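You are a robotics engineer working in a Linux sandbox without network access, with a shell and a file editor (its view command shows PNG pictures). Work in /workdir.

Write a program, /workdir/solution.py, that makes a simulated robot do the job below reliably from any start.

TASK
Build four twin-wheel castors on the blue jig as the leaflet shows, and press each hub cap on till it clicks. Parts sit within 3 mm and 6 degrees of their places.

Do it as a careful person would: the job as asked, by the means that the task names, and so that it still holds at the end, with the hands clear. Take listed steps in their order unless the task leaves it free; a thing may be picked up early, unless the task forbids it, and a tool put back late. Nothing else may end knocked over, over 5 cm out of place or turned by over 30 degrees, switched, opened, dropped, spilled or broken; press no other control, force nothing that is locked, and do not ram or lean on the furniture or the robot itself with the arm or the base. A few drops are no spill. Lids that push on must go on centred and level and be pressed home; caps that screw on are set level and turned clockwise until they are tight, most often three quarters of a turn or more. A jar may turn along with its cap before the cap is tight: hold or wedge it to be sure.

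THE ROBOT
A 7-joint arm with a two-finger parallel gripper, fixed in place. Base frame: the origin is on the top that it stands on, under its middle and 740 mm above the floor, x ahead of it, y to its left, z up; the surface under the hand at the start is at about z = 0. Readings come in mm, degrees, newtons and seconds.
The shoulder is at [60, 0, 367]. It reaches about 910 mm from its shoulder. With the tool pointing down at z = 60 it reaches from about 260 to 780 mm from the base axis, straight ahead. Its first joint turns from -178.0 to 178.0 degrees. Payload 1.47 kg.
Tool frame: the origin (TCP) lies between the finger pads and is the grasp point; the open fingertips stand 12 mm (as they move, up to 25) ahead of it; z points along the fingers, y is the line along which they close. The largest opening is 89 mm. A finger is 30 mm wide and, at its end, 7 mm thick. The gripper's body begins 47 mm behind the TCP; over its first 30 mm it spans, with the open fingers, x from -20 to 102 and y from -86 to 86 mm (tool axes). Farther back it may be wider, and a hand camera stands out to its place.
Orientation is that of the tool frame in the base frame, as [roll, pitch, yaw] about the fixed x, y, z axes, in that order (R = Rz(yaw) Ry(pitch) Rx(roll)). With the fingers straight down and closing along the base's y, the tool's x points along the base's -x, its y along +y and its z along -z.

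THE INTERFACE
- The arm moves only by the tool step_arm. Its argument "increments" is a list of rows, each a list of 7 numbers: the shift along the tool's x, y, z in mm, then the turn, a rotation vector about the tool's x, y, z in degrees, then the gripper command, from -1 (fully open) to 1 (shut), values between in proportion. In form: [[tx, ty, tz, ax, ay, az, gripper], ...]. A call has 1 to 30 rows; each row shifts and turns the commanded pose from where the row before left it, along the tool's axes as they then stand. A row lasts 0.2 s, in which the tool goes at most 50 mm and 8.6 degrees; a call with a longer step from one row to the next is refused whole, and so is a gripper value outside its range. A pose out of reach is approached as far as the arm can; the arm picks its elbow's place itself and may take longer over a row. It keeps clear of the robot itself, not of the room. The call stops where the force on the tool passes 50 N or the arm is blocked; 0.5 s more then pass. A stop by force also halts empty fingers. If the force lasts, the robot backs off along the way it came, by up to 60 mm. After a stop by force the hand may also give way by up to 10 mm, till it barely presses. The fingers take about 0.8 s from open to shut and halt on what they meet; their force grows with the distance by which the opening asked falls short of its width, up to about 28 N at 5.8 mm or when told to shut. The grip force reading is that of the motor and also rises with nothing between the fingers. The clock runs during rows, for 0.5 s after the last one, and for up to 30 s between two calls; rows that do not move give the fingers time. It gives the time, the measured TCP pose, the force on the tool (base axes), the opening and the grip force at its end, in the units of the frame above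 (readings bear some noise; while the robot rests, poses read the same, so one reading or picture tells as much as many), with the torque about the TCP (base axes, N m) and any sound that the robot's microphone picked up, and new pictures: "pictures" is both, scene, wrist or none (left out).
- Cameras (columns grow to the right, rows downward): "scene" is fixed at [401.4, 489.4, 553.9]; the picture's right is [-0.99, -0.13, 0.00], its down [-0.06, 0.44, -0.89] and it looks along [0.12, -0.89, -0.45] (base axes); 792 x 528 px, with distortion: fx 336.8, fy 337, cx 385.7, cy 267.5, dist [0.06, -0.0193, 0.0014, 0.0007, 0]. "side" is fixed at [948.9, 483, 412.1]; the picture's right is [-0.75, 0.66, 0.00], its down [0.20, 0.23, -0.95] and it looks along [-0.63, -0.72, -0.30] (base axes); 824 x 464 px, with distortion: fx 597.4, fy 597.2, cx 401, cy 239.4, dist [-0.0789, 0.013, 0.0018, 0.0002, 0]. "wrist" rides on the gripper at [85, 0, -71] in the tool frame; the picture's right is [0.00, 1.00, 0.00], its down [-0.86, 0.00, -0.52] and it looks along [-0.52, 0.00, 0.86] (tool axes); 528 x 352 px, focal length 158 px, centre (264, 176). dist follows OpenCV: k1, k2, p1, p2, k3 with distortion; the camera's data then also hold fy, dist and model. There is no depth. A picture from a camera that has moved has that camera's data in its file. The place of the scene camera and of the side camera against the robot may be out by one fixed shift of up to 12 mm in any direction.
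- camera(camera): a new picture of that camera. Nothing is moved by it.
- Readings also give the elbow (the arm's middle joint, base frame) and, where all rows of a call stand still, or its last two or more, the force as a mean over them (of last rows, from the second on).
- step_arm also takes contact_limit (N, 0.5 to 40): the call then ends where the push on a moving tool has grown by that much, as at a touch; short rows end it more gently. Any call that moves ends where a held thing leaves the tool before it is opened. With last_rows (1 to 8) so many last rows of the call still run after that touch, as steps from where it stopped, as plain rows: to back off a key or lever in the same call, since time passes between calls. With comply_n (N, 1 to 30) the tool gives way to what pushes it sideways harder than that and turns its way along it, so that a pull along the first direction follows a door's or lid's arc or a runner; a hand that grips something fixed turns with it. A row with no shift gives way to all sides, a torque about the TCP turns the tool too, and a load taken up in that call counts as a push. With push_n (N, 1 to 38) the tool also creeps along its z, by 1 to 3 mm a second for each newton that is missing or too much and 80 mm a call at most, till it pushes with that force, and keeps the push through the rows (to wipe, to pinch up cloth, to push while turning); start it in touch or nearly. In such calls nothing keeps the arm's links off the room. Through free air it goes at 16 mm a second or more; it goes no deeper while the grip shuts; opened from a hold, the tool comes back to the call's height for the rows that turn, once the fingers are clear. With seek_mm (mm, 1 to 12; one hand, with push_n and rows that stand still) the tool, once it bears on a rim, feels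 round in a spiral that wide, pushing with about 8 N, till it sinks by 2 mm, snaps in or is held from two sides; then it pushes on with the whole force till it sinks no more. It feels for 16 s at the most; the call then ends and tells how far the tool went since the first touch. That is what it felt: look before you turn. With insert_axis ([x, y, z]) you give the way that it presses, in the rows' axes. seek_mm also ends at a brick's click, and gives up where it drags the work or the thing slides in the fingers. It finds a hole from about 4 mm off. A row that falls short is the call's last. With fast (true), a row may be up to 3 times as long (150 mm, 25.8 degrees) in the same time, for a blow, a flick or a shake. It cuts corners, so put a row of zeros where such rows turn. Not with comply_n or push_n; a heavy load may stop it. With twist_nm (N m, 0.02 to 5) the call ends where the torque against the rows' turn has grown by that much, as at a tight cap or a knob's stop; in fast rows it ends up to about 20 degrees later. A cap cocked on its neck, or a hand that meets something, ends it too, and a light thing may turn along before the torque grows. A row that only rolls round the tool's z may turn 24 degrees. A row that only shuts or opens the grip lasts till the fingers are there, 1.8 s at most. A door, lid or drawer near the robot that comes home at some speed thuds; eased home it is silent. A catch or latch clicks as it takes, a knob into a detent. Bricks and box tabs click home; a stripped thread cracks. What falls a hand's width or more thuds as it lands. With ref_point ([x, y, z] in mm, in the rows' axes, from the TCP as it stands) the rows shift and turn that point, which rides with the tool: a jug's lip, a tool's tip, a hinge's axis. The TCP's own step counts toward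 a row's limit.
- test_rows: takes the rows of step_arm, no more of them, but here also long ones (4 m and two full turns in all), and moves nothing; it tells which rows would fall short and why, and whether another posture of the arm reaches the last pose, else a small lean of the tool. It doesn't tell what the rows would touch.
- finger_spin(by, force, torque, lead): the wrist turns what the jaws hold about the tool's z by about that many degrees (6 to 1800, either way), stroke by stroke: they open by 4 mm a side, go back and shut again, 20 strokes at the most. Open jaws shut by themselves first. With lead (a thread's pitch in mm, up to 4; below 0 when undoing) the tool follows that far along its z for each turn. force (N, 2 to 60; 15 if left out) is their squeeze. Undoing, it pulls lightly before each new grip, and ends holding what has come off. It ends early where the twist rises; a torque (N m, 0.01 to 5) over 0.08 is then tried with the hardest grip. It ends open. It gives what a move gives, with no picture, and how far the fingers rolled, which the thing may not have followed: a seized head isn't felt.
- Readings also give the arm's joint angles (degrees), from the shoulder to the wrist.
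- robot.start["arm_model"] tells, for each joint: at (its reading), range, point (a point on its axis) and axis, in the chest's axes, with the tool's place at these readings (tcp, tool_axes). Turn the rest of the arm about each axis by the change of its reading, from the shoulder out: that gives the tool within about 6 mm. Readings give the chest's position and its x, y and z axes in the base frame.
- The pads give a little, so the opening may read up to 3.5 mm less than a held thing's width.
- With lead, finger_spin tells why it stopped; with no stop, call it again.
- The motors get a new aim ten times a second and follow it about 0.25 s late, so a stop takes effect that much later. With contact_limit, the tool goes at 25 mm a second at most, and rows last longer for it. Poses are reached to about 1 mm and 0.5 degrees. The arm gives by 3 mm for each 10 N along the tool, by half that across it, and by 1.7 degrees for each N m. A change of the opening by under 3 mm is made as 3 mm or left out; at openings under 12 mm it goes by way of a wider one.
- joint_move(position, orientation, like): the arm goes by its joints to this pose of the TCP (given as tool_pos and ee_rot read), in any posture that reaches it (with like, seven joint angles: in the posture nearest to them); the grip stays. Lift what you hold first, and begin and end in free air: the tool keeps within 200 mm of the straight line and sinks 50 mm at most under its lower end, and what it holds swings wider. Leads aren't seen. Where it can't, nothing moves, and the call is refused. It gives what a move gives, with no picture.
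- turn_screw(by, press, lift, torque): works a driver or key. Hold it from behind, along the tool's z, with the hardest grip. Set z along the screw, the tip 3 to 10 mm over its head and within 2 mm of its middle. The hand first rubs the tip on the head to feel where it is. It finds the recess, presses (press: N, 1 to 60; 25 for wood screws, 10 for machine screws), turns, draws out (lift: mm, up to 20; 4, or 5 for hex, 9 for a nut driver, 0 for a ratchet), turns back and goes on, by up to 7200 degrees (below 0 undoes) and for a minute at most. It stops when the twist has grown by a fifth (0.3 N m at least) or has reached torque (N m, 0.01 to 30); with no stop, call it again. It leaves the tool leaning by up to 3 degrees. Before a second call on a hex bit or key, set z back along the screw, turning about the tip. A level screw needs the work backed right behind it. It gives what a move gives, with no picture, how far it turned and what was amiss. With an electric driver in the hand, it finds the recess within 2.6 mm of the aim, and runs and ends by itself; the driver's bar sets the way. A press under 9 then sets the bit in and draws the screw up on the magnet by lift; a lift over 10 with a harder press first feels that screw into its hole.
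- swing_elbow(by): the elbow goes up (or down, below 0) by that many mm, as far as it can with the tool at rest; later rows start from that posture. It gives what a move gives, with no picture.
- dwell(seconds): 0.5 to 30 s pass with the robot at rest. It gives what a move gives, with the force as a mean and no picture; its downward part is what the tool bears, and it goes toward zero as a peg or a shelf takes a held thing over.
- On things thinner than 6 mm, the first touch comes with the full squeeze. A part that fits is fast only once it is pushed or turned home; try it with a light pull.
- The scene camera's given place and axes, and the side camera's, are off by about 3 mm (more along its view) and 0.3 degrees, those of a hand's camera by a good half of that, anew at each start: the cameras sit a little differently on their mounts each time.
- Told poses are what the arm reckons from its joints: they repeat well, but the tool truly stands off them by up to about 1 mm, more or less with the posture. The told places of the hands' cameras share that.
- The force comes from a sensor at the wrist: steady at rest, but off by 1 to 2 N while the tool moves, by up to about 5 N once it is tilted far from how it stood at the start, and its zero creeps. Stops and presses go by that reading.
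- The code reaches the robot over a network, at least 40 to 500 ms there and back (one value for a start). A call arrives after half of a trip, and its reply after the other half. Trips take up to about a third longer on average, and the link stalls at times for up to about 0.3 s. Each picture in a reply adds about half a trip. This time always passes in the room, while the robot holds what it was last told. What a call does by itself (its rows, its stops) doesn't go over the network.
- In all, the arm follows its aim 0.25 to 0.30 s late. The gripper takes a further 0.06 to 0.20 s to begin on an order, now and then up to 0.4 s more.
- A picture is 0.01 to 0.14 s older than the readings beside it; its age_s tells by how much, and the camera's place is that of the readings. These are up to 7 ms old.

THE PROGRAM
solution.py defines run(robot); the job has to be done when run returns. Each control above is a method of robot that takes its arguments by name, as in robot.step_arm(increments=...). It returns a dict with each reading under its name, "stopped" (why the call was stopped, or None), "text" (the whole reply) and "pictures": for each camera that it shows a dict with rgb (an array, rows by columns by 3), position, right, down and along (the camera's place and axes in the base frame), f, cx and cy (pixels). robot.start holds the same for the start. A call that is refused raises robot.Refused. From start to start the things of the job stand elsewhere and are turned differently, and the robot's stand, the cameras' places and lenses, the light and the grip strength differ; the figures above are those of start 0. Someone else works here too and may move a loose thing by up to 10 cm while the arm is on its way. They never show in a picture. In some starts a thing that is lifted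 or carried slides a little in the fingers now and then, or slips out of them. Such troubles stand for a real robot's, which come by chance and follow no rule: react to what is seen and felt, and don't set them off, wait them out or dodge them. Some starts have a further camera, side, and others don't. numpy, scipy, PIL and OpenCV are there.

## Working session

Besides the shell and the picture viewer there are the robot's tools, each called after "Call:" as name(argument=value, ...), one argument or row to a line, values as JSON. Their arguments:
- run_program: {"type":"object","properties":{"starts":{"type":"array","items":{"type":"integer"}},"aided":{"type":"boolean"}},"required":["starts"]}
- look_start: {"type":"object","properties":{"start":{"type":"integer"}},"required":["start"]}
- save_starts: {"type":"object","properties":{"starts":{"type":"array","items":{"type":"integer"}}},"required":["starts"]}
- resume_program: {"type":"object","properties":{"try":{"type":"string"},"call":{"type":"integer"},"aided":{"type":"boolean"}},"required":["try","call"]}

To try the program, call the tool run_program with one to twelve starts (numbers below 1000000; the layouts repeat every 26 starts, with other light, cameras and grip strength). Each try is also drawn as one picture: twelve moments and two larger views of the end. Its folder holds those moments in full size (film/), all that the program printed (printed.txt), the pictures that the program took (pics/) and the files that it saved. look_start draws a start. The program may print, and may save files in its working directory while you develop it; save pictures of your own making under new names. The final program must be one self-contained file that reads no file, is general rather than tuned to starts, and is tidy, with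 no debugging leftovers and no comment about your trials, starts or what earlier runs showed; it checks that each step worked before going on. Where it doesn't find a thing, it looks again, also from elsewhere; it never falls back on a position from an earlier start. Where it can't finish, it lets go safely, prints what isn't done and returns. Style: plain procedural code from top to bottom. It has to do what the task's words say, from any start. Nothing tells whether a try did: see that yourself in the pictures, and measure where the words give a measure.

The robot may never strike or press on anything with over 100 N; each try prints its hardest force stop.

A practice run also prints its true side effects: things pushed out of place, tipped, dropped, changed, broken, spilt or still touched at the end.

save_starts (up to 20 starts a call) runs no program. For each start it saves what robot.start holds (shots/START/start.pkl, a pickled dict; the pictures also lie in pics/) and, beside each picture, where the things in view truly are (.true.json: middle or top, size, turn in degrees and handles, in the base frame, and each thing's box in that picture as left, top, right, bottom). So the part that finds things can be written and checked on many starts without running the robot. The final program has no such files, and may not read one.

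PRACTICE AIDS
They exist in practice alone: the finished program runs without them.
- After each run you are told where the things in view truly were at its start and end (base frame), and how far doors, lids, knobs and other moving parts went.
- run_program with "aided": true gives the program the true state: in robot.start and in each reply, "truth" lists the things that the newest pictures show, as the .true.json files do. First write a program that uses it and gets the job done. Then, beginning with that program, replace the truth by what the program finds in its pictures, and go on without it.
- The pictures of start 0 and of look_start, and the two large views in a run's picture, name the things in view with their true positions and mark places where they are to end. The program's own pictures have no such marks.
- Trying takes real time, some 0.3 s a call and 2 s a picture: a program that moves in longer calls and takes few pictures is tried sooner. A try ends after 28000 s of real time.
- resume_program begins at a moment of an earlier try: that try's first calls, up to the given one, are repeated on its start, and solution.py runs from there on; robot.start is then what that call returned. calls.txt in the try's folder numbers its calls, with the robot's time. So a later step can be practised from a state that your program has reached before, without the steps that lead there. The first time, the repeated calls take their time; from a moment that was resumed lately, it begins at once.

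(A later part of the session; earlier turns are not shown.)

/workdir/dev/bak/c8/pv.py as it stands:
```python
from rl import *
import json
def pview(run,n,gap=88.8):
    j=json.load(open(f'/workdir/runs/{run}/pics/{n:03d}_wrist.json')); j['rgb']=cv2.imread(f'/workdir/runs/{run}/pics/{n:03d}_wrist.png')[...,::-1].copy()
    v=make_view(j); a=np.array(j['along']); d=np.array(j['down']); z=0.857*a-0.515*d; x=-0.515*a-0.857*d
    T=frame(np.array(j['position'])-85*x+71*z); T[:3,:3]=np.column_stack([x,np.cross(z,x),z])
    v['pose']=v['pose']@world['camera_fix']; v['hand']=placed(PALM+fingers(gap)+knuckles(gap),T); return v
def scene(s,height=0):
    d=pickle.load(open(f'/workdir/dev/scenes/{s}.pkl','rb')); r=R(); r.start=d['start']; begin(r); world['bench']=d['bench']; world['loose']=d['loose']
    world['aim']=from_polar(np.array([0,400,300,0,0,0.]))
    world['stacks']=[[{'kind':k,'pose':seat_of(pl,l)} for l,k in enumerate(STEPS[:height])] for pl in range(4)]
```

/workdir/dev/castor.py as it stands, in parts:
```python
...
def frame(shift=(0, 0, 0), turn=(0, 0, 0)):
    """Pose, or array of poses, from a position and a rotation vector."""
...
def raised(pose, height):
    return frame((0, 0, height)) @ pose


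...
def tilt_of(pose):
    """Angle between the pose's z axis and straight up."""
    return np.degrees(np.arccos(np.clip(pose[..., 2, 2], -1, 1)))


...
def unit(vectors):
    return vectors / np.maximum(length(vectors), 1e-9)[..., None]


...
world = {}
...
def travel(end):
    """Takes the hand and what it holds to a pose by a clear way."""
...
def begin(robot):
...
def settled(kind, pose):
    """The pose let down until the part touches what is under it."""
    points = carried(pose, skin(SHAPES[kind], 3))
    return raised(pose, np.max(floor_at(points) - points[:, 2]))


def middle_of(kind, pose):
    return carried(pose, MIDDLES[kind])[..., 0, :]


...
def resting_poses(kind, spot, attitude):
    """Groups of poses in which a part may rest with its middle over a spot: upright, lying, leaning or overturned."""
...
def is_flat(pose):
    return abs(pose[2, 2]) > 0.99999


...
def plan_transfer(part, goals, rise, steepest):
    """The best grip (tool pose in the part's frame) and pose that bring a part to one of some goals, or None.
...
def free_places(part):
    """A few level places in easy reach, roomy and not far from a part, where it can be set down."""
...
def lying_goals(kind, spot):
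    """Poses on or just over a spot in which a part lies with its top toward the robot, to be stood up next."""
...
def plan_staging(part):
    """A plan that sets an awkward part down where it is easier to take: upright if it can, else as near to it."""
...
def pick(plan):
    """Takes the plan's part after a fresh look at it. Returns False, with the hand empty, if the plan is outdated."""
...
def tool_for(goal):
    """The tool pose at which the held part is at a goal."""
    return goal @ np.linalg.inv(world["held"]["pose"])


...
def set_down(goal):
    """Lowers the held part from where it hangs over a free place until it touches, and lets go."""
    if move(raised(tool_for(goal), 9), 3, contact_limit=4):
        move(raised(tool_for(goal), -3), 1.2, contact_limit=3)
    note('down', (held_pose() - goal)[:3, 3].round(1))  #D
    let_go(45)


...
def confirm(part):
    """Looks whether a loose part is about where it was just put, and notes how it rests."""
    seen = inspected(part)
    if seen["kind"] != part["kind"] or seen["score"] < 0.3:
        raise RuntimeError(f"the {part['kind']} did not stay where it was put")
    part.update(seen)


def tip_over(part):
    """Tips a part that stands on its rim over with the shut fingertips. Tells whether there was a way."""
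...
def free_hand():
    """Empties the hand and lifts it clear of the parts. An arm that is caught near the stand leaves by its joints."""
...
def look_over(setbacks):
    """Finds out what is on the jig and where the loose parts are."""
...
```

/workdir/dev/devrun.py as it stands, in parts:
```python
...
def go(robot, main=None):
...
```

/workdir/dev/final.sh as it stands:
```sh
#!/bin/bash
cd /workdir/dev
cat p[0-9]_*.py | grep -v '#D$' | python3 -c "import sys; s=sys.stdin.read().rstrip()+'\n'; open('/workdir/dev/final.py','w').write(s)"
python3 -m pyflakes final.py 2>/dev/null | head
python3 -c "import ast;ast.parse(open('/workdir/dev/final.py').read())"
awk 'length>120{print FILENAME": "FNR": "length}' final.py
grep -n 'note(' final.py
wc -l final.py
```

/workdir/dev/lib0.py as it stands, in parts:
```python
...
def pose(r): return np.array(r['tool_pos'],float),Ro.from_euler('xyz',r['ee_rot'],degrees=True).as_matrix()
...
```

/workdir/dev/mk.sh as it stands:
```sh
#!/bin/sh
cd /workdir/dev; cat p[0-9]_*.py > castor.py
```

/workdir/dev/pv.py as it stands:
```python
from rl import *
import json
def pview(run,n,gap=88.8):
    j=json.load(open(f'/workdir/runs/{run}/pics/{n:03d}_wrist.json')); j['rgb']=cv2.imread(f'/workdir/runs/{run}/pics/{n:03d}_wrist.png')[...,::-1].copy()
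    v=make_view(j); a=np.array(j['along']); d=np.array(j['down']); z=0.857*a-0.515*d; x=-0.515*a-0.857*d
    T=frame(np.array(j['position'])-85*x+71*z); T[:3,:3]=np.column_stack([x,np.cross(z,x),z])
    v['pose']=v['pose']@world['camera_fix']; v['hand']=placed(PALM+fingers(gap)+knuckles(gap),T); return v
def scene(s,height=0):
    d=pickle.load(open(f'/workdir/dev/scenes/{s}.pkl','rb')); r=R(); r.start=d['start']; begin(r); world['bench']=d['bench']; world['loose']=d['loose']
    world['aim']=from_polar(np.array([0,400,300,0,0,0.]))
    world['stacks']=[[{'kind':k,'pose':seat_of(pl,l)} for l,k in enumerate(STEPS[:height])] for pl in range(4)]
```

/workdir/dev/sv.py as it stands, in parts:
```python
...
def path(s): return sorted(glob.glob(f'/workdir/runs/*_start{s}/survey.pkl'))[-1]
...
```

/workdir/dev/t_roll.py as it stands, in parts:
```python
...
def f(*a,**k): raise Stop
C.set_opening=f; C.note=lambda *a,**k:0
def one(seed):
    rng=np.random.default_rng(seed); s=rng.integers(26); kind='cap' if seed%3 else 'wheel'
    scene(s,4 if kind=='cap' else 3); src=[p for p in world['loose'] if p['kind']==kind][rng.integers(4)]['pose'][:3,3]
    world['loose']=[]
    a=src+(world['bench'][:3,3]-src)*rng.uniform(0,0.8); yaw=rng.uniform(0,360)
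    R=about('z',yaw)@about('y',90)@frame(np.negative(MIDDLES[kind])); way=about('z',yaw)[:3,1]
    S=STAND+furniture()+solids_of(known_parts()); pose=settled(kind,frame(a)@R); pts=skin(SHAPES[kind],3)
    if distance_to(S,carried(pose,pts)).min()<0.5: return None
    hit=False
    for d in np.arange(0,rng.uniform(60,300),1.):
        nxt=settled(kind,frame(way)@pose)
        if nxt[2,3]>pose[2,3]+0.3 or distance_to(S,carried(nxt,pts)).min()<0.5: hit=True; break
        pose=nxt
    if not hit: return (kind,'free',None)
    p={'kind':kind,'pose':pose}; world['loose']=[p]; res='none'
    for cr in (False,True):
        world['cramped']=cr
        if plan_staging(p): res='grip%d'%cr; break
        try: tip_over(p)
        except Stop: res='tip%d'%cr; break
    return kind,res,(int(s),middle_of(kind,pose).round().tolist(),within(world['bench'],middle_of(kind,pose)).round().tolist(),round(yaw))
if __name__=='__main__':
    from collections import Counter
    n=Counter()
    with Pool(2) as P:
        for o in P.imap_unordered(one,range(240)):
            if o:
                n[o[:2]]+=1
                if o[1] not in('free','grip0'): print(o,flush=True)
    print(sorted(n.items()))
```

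View /tmp/a.png

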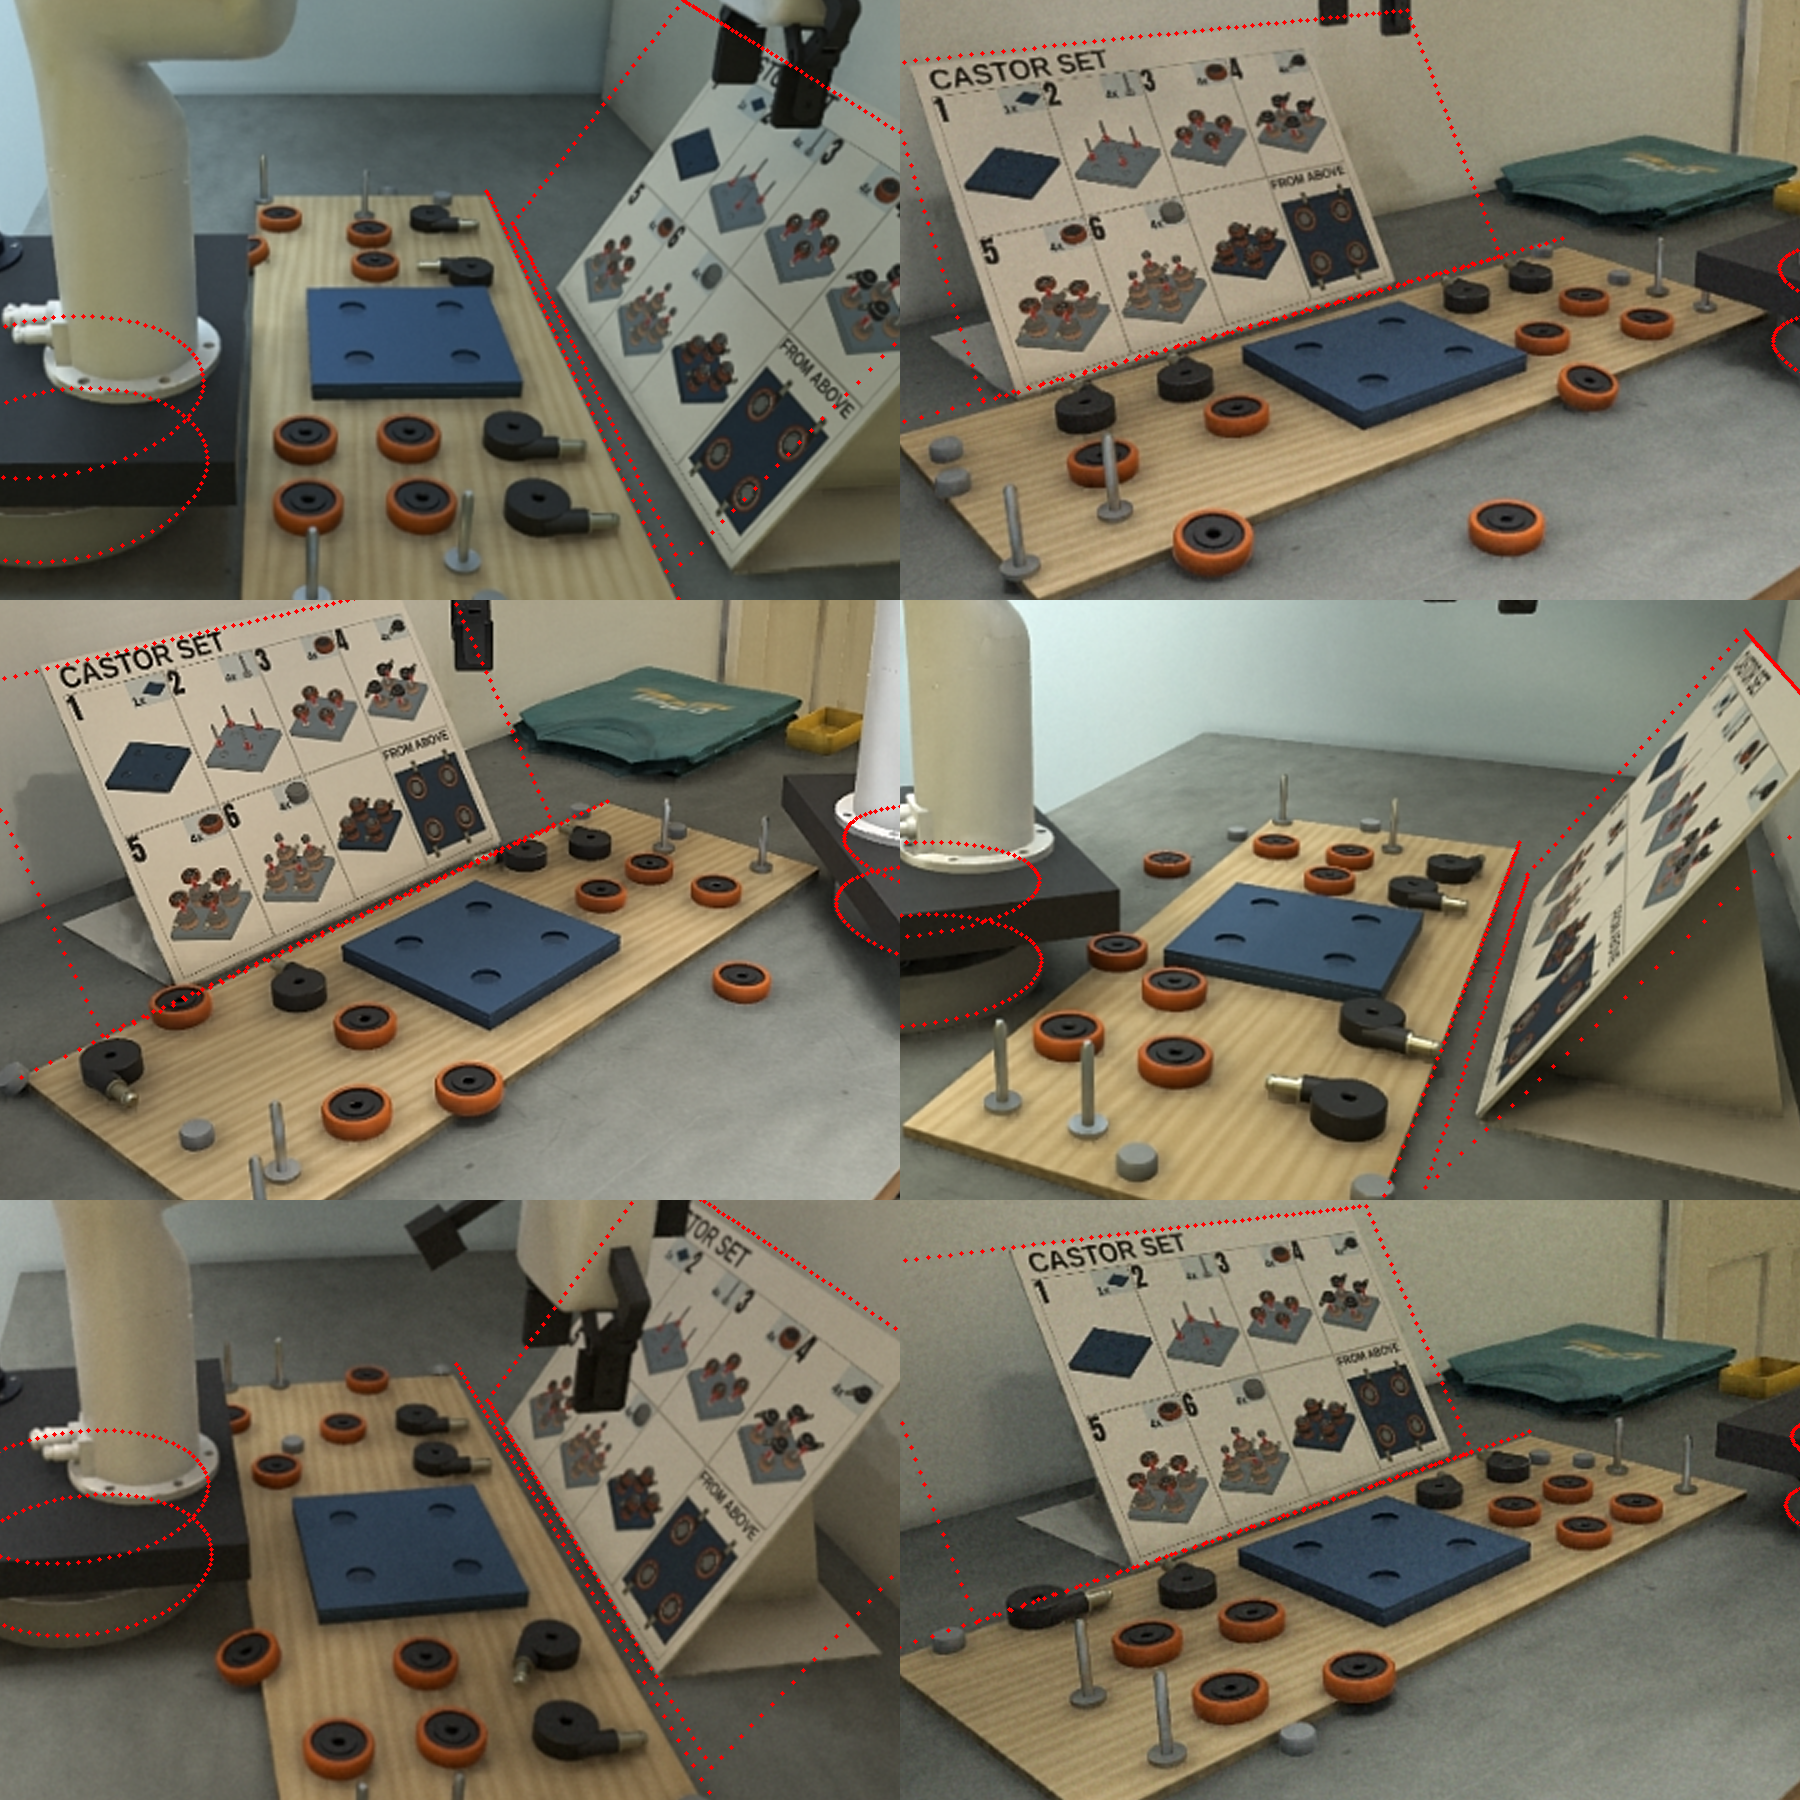

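```bash
cd /workdir && cat > solution.py <<'E'
import sys, pickle, numpy as np
sys.path.insert(0,'/workdir/dev')
import devrun, castor as C
from castor import *
def main(robot):
    begin(robot); look_over(0)
    cw=C.cost_of_way
    for kind,lean in (('cap',0),('cap',20),('cap',35),('wheel',0),('body',0)):
      try:
        parts=[p for p in world['loose'] if p['kind']==kind and is_flat(p['pose']) and not p.get('used')]
        plan=None
        for p in parts:
            spots=free_places(p)
            goals=[g for s in spots for g in (lying_goals(kind,s) if kind!='body' else resting_poses(kind,s,'lying')[0][::3])]
            plan=plan_transfer(p,goals,40,66)
            if plan: break
        if not plan: print(kind,'no plan to lay'); continue
        if not pick(plan): print('outdated'); continue
        travel(raised(tool_for(plan['goal']),40)); set_down(plan['goal'])
        part={'kind':kind,'pose':settled(kind,plan['goal']),'used':1}; world['loose'].append(part); confirm(part)
        print(kind,'laid',round(tilt_of(part['pose'])),middle_of(kind,part['pose']).round(),round(part['score'],2))
        def c(poses,o,parts):
            return cw(poses,o,parts)+100*(abs(180-tilt_of(poses[0])-lean)>3)
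        C.cost_of_way=c
        try: ok=tip_over(part)
        finally: C.cost_of_way=cw
        print(kind,lean,'tipped',ok,round(tilt_of(part['pose'])),middle_of(kind,part['pose']).round(),round(part['score'],2))
      except RuntimeError as e:
        print('ERR',e); free_hand(); look_over(0)
def run(robot): devrun.go(robot,main)
E
```

```text
(no output)
```

Call:
run_program(
  starts=[100,111],
)

```text
start 100: the program ran to its end; ended at 840 s after 543 calls; force stops 0; side effects: none; picture: runs/039_start100/film.png
truly, at the start (base frame, mm): axle pin middle [148.0, 521.0, 39.0], turned -47.0 degrees; orange wheel middle [131.0, 364.0, 14.0], turned -98.0 degrees; orange wheel middle [265.0, 325.0, 17.0], turned -90.0 degrees; castor body middle [345.0, 305.0, 18.0], turned 86.0 degrees; axle pin middle [185.0, -155.0, 39.0], turned -90.0 degrees; orange wheel middle [185.0, 15.0, 17.0], turned -90.0 degrees; orange wheel middle [265.0, 15.0, 17.0], turned -90.0 degrees; castor body middle [362.0, 14.0, 18.0], turned -90.0 degrees; axle pin middle [265.0, 469.0, 39.0], turned -75.0 degrees; orange wheel middle [167.0, 451.0, 17.0], turned -32.0 degrees; orange wheel middle [265.0, 407.0, 17.0], turned -90.0 degrees; castor body middle [353.0, 444.0, 18.0], turned -92.0 degrees; axle pin middle [286.0, -121.0, 39.0], turned -176.0 degrees; orange wheel middle [185.0, -67.0, 17.0], turned -90.0 degrees; orange wheel middle [265.0, -67.0, 17.0], turned -90.0 degrees; castor body middle [362.0, -74.0, 18.0], turned -90.0 degrees
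truly, at the end (base frame, mm): axle pin middle [148.0, 521.0, 39.0], turned -47.0 degrees; orange wheel middle [131.0, 364.0, 14.0], turned -98.0 degrees; orange wheel middle [265.0, 325.0, 17.0], turned -90.0 degrees; castor body middle [345.0, 305.0, 18.0], turned 86.0 degrees; axle pin middle [185.0, -155.0, 39.0], turned -90.0 degrees; orange wheel middle [185.0, 15.0, 17.0], turned -90.0 degrees; orange wheel middle [265.0, 15.0, 17.0], turned -90.0 degrees; castor body middle [362.0, 14.0, 18.0], turned -90.0 degrees; axle pin middle [265.0, 469.0, 39.0], turned -75.0 degrees; orange wheel middle [167.0, 451.0, 17.0], turned -32.0 degrees; orange wheel middle [48.0, 395.0, 8.0], turned -21.0 degrees; castor body middle [353.0, 444.0, 18.0], turned -92.0 degrees; axle pin middle [286.0, -121.0, 39.0], turned -176.0 degrees; orange wheel middle [185.0, -67.0, 17.0], turned -90.0 degrees; orange wheel middle [265.0, -67.0, 17.0], turned -90.0 degrees; castor body middle [362.0, -74.0, 18.0], turned -90.0 degrees
ERR the cap did not stay where it was put
cap no plan to lay
cap no plan to lay
ERR the arm stopped early (short of its aim)
body no plan to lay
stacks [0, 0, 0, 0] cpu 206 views 99 calls 444

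start 111: the program ran to its end; ended at 282 s after 185 calls; force stops 0; side effects: none; picture: runs/039_start111/film.png
truly, at the start (base frame, mm): axle pin middle [541.0, 121.0, 39.0], turned -169.0 degrees; orange wheel middle [295.0, 163.0, 8.0], turned -58.0 degrees; orange wheel middle [417.0, 42.0, 17.0], turned -135.0 degrees; castor body middle [485.0, -27.0, 18.0], turned -135.0 degrees; axle pin middle [21.0, -240.0, 39.0], turned -135.0 degrees; orange wheel middle [163.0, -53.0, 17.0], turned -135.0 degrees; orange wheel middle [181.0, -133.0, 17.0], turned -59.0 degrees; castor body middle [302.0, -245.0, 18.0], turned -139.0 degrees; axle pin middle [477.0, 254.0, 39.0], turned -42.0 degrees; orange wheel middle [419.0, 157.0, 17.0], turned -135.0 degrees; orange wheel middle [475.0, 100.0, 17.0], turned -135.0 degrees; castor body middle [562.0, 38.0, 18.0], turned -55.0 degrees; axle pin middle [64.0, -283.0, 39.0], turned -135.0 degrees; orange wheel middle [83.0, -178.0, 17.0], turned -135.0 degrees; orange wheel middle [140.0, -235.0, 17.0], turned -135.0 degrees; castor body middle [204.0, -316.0, 18.0], turned 52.0 degrees
truly, at the end (base frame, mm): axle pin middle [541.0, 121.0, 39.0], turned -169.0 degrees; orange wheel middle [295.0, 163.0, 8.0], turned -58.0 degrees; orange wheel middle [417.0, 42.0, 17.0], turned -135.0 degrees; castor body middle [485.0, -27.0, 18.0], turned -135.0 degrees; axle pin middle [21.0, -240.0, 39.0], turned -135.0 degrees; orange wheel middle [163.0, -53.0, 17.0], turned -135.0 degrees; orange wheel middle [181.0, -133.0, 17.0], turned -59.0 degrees; castor body middle [302.0, -245.0, 18.0], turned -139.0 degrees; axle pin middle [477.0, 254.0, 39.0], turned -42.0 degrees; orange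 wheel middle [419.0, 157.0, 17.0], turned -135.0 degrees; orange wheel middle [599.0, 341.0, 8.0], turned 95.0 degrees; castor body middle [562.0, 38.0, 18.0], turned -55.0 degrees; axle pin middle [64.0, -283.0, 39.0], turned -135.0 degrees; orange wheel middle [83.0, -178.0, 17.0], turned -135.0 degrees; orange wheel middle [140.0, -235.0, 17.0], turned -135.0 degrees; castor body middle [204.0, -316.0, 18.0], turned 52.0 degrees
outdated
cap laid 91 [458. 373.  11.] 0.38
cap 20 tipped True 0 [471. 384.   6.] 0.64
cap no plan to lay
wheel laid 89 [572. 345.  24.] 0.76
wheel 0 tipped True 0 [598. 340.   8.] 0.81
body no plan to lay
stacks [0, 0, 0, 0] cpu 78 views 30 calls 155
```

```bash
cd /workdir/runs/039_start100 && cut -c1-220 log.txt | head -70; grep -n -B3 -A3 "out of reach\|short" replies.txt | cut -c1-420 | head -40
```

```text
 132.0 v17 insp cap 0.49 -> cap 0.65 tilt 30.0 [ 18. 380.  10.]
 132.0 v17 STOCK lacking [0, 0, 0, 0] fix [ 0.8  0.7 -0.2]
 146.4 v18 track cap 0.61 [ 0.6  0.2 -0. ] [ 0.  0. -0.]
 154.4 v18 grip cap 23.4 28.2 [-0.2 -0.1  1.7]
 170.4 v18 down [-0.2 -0.1 -2.5]
 187.7 v21 insp cap 0 -> cap 0.24 tilt 86.0 [-260.  280.   12.]
 311.4 v36 insp cap 0.5 -> cap 0.61 tilt 29.0 [ 18. 380.  10.]
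 332.8 v39 insp cap 0.38 -> cap 0.22 tilt 91.0 [-260.  281.   12.]
 433.9 v53 insp cap 0.23 -> cap 0.14 tilt 87.0 [-410. -445.   12.]
 467.0 v56 insp cap 0.17 -> cap 0.25 tilt 87.0 [-416.  196.   10.]
 467.0 v56 insp cap 0.16 -> cap 0 tilt 0.0 [-420.   37.    6.]
 487.8 v59 insp cap 0.13 -> cap 0.19 tilt 88.0 [-416.  357.   11.]
 487.8 v59 STOCK lacking [0, 0, 0, 0] fix [ 0.8  0.7 -0.2]
 502.7 v60 track wheel 0.86 [ 0.1  0.8 -0. ] [-0. -0.  0.]
 510.5 v60 grip wheel 48.6 27.6 [-0.3  0.  -0.2]
REFUSED joint it found no way there; nothing moved
 529.5 v60 down [ 0.4  1.3 23.7]
 654.6 v75 insp cap 0.51 -> cap 0.63 tilt 31.0 [ 18. 380.  10.]
 676.4 v78 insp cap 0.39 -> cap 0.37 tilt 90.0 [-266.  288.   12.]
 741.2 v89 insp cap 0.28 -> cap 0 tilt 0.0 [-420.   37.    6.]
 771.7 v92 insp cap 0.19 -> cap 0.26 tilt 86.0 [-415.  208.   10.]
 805.3 v95 insp cap 0.17 -> cap 0.09 tilt 0.0 [-425. -447.    6.]
 839.4 v98 insp cap 0.16 -> cap 0.17 tilt 88.0 [-416.  358.   11.]
 839.4 v98 STOCK lacking [0, 0, 0, 0] fix [ 0.8  0.7 -0.2]
270- 516.0 joint pos [213.7, 458.2, 127.9] F [0.5, -1.1, -0.2] J [65.4, 21.2, -0.7, 128.4, 50.7, 33.8, 1.0] off [ 1.  0. -1.] stop None {}
271- 518.4 joint pos [123.4, 501.0, 128.2] F [0.6, -0.7, 0.4] J [84.1, 21.8, 3.4, 129.5, 102.9, 6.9, -69.1] off [-2. -0.  2.] stop None {}
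272-REFUSED joint it found no way there; nothing moved
273: 521.5 rows 6 {} pos [37.5, 525.2, 127.7] F [0.8, -0.4, 0.7] gap 48.6 J [119.0, 25.9, -24.0, 127.8, 173.4, 18.2, -155.7] stop None {'out of reach, approached as far as the arm can': "row 6 (row 6: the arm would meet the robot's body; short by 17.0 mm and 7.0 degrees)"}
274- 523.2 rows 5 {'contact_limit': 20} pos [37.5, 525.2, 150.5] F [0.5, -0.3, 0.6] gap 48.6 J [123.9, 23.2, -28.7, 128.0, 170.2, 15.2, -151.9] stop None {}
275- 524.1 rows 1 {'contact_limit': 20} pos [37.8, 525.2, 150.4] F [0.7, -0.6, 0.9] gap 48.6 J [124.0, 23.2, -28.8, 128.1, 170.3, 15.2, -152.0] stop None {'mean force': [0.76, -0.49, 0.9]}
276- 526.3 joint pos [34.5, 433.9, 70.2] F [0.6, -1.2, 0.2] J [81.5, 26.0, -0.3, 140.6, 113.4, 40.0, -157.1] off [ 1. -0. -1.] stop None {}
```

```bash
cd /workdir/dev && python3 - <<'E'
s=open('t_roll.py').read()
s=s.replace('''        except Stop: res='tip%d'%cr; break
''','''        except Stop:
            best=last[0][-1]; side=1 if best<14 else -1; w=-side*unit(pose[:3,2]*(1,1,0)); r,_,h=SHAPES[kind][0]['half']
            q={'kind':kind,'pose':settled(kind,frame(middle_of(kind,pose)+(r+h)*w,(0 if side>0 else 180,0,0)))}
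            world['loose']=[q]; world['cramped']=False; ok=plan_staging(q) is not None
            if not ok: world['cramped']=True; ok=2*(plan_staging(q) is not None)
            res='tip%d side%d then%d'%(cr,side,ok); break
''').replace("C.note=lambda *a,**k:0","last=[0]; C.note=lambda *a,**k:last.__setitem__(0,a)").replace("if o[1] not in('free','grip0')","if o[1] not in('free','grip0','tip0 side1 then1')")
open('t_roll.py','w').write(s)
E
OMP_NUM_THREADS=1 timeout 575 python3 t_roll.py
```

```text
('cap', 'tip1 side-1 then1', (12, [268.0, 106.0, 37.0], [-12.0, -65.0, 37.0], 52))
('cap', 'tip0 side-1 then1', (3, [431.0, -76.0, 15.0], [151.0, -245.0, 15.0], 253))
('cap', 'none', (20, [3.0, -124.0, 12.0], [-156.0, -367.0, 12.0], 32))
('cap', 'tip0 side-1 then1', (17, [290.0, -132.0, 21.0], [10.0, -103.0, 21.0], 45))
('cap', 'tip0 side-1 then1', (6, [430.0, -312.0, 15.0], [151.0, -283.0, 15.0], 259))
('cap', 'none', (17, [119.0, 35.0, 12.0], [-161.0, 65.0, 12.0], 146))
('cap', 'tip0 side-1 then0', (20, [510.0, -431.0, 15.0], [150.0, 140.0, 15.0], 197))
('cap', 'tip0 side-1 then0', (10, [499.0, -110.0, 15.0], [151.0, -94.0, 15.0], 242))
('cap', 'tip0 side-1 then1', (12, [353.0, 271.0, 21.0], [73.0, 101.0, 21.0], 242))
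('cap', 'tip0 side1 then2', (20, [110.0, -431.0, 15.0], [150.0, -260.0, 15.0], 185))
('cap', 'tip0 side-1 then1', (5, [429.0, -47.0, 18.0], [150.0, -217.0, 18.0], 244))
('cap', 'tip0 side1 then0', (24, [431.0, -31.0, 15.0], [150.0, -202.0, 15.0], 274))
('cap', 'tip0 side1 then0', (24, [430.0, 409.0, 15.0], [150.0, 238.0, 15.0], 222))
('cap', 'tip0 side-1 then1', (13, [429.0, -535.0, 18.0], [150.0, -205.0, 18.0], 248))
('cap', 'tip0 side-1 then1', (14, [523.0, -309.0, 21.0], [29.0, 104.0, 21.0], 66))
('cap', 'tip0 side-1 then1', (15, [431.0, 350.0, 15.0], [151.0, 180.0, 15.0], 257))
('cap', 'none', (5, [338.0, 70.0, 21.0], [58.0, -100.0, 21.0], 288))
('cap', 'tip0 side1 then2', (2, [161.0, -430.0, 15.0], [150.0, -210.0, 15.0], 181))
('cap', 'tip0 side-1 then1', (11, [407.0, -29.0, 21.0], [28.0, -104.0, 21.0], 295))
('cap', 'tip0 side-1 then0', (7, [353.0, -256.0, 12.0], [150.0, -101.0, 12.0], 297))
('cap', 'tip0 side-1 then1', (12, [214.0, 274.0, 21.0], [-66.0, 103.0, 21.0], 154))
('wheel', 'none', (18, [89.0, -103.0, 25.0], [-192.0, 227.0, 25.0], 40))
('cap', 'tip0 side-1 then1', (18, [432.0, -145.0, 15.0], [151.0, 185.0, 15.0], 255))
('cap', 'none', (10, [524.0, 102.0, 37.0], [18.0, 73.0, 37.0], 214))
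('cap', 'tip0 side-1 then0', (5, [430.0, -44.0, 13.0], [150.0, -214.0, 13.0], 335))
('cap', 'tip0 side-1 then1', (18, [253.0, -226.0, 21.0], [-28.0, 104.0, 21.0], 162))
('cap', 'none', (25, [304.0, 185.0, 37.0], [24.0, 14.0, 37.0], 346))
('cap', 'tip0 side-1 then1', (20, [127.0, -431.0, 15.0], [151.0, -243.0, 15.0], 171))
('cap', 'tip0 side-1 then0', (9, [430.0, -226.0, 15.0], [151.0, -97.0, 15.0], 317))
('cap', 'tip0 side-1 then1', (6, [431.0, 208.0, 15.0], [151.0, 237.0, 15.0], 262))
('cap', 'tip0 side-1 then1', (0, [626.0, -430.0, 15.0], [150.0, 255.0, 15.0], 174))
('cap', 'tip0 side-1 then1', (19, [431.0, 24.0, 15.0], [151.0, -145.0, 15.0], 263))
('cap', 'tip0 side-1 then1', (21, [430.0, -78.0, 15.0], [150.0, -248.0, 15.0], 257))
[(('cap', 'free'), 97), (('cap', 'grip0'), 4), (('cap', 'none'), 5), (('cap', 'tip0 side-1 then0'), 5), (('cap', 'tip0 side-1 then1'), 17), (('cap', 'tip0 side1 then0'), 2), (('cap', 'tip0 side1 then1'), 21), (('cap', 'tip0 side1 then2'), 2), (('cap', 'tip1 side-1 then1'), 1), (('wheel', 'free'), 30), (('wheel', 'grip0'), 25), (('wheel', 'none'), 1), (('wheel', 'tip0 side1 then1'), 1)]
```

```bash
cd /workdir/dev && ./mk.sh && ./final.sh && cp final.py ../solution.py && cp final.py bak/final_040.py && cp p*.py bak/c8/
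```

```text
1683 final.py
```

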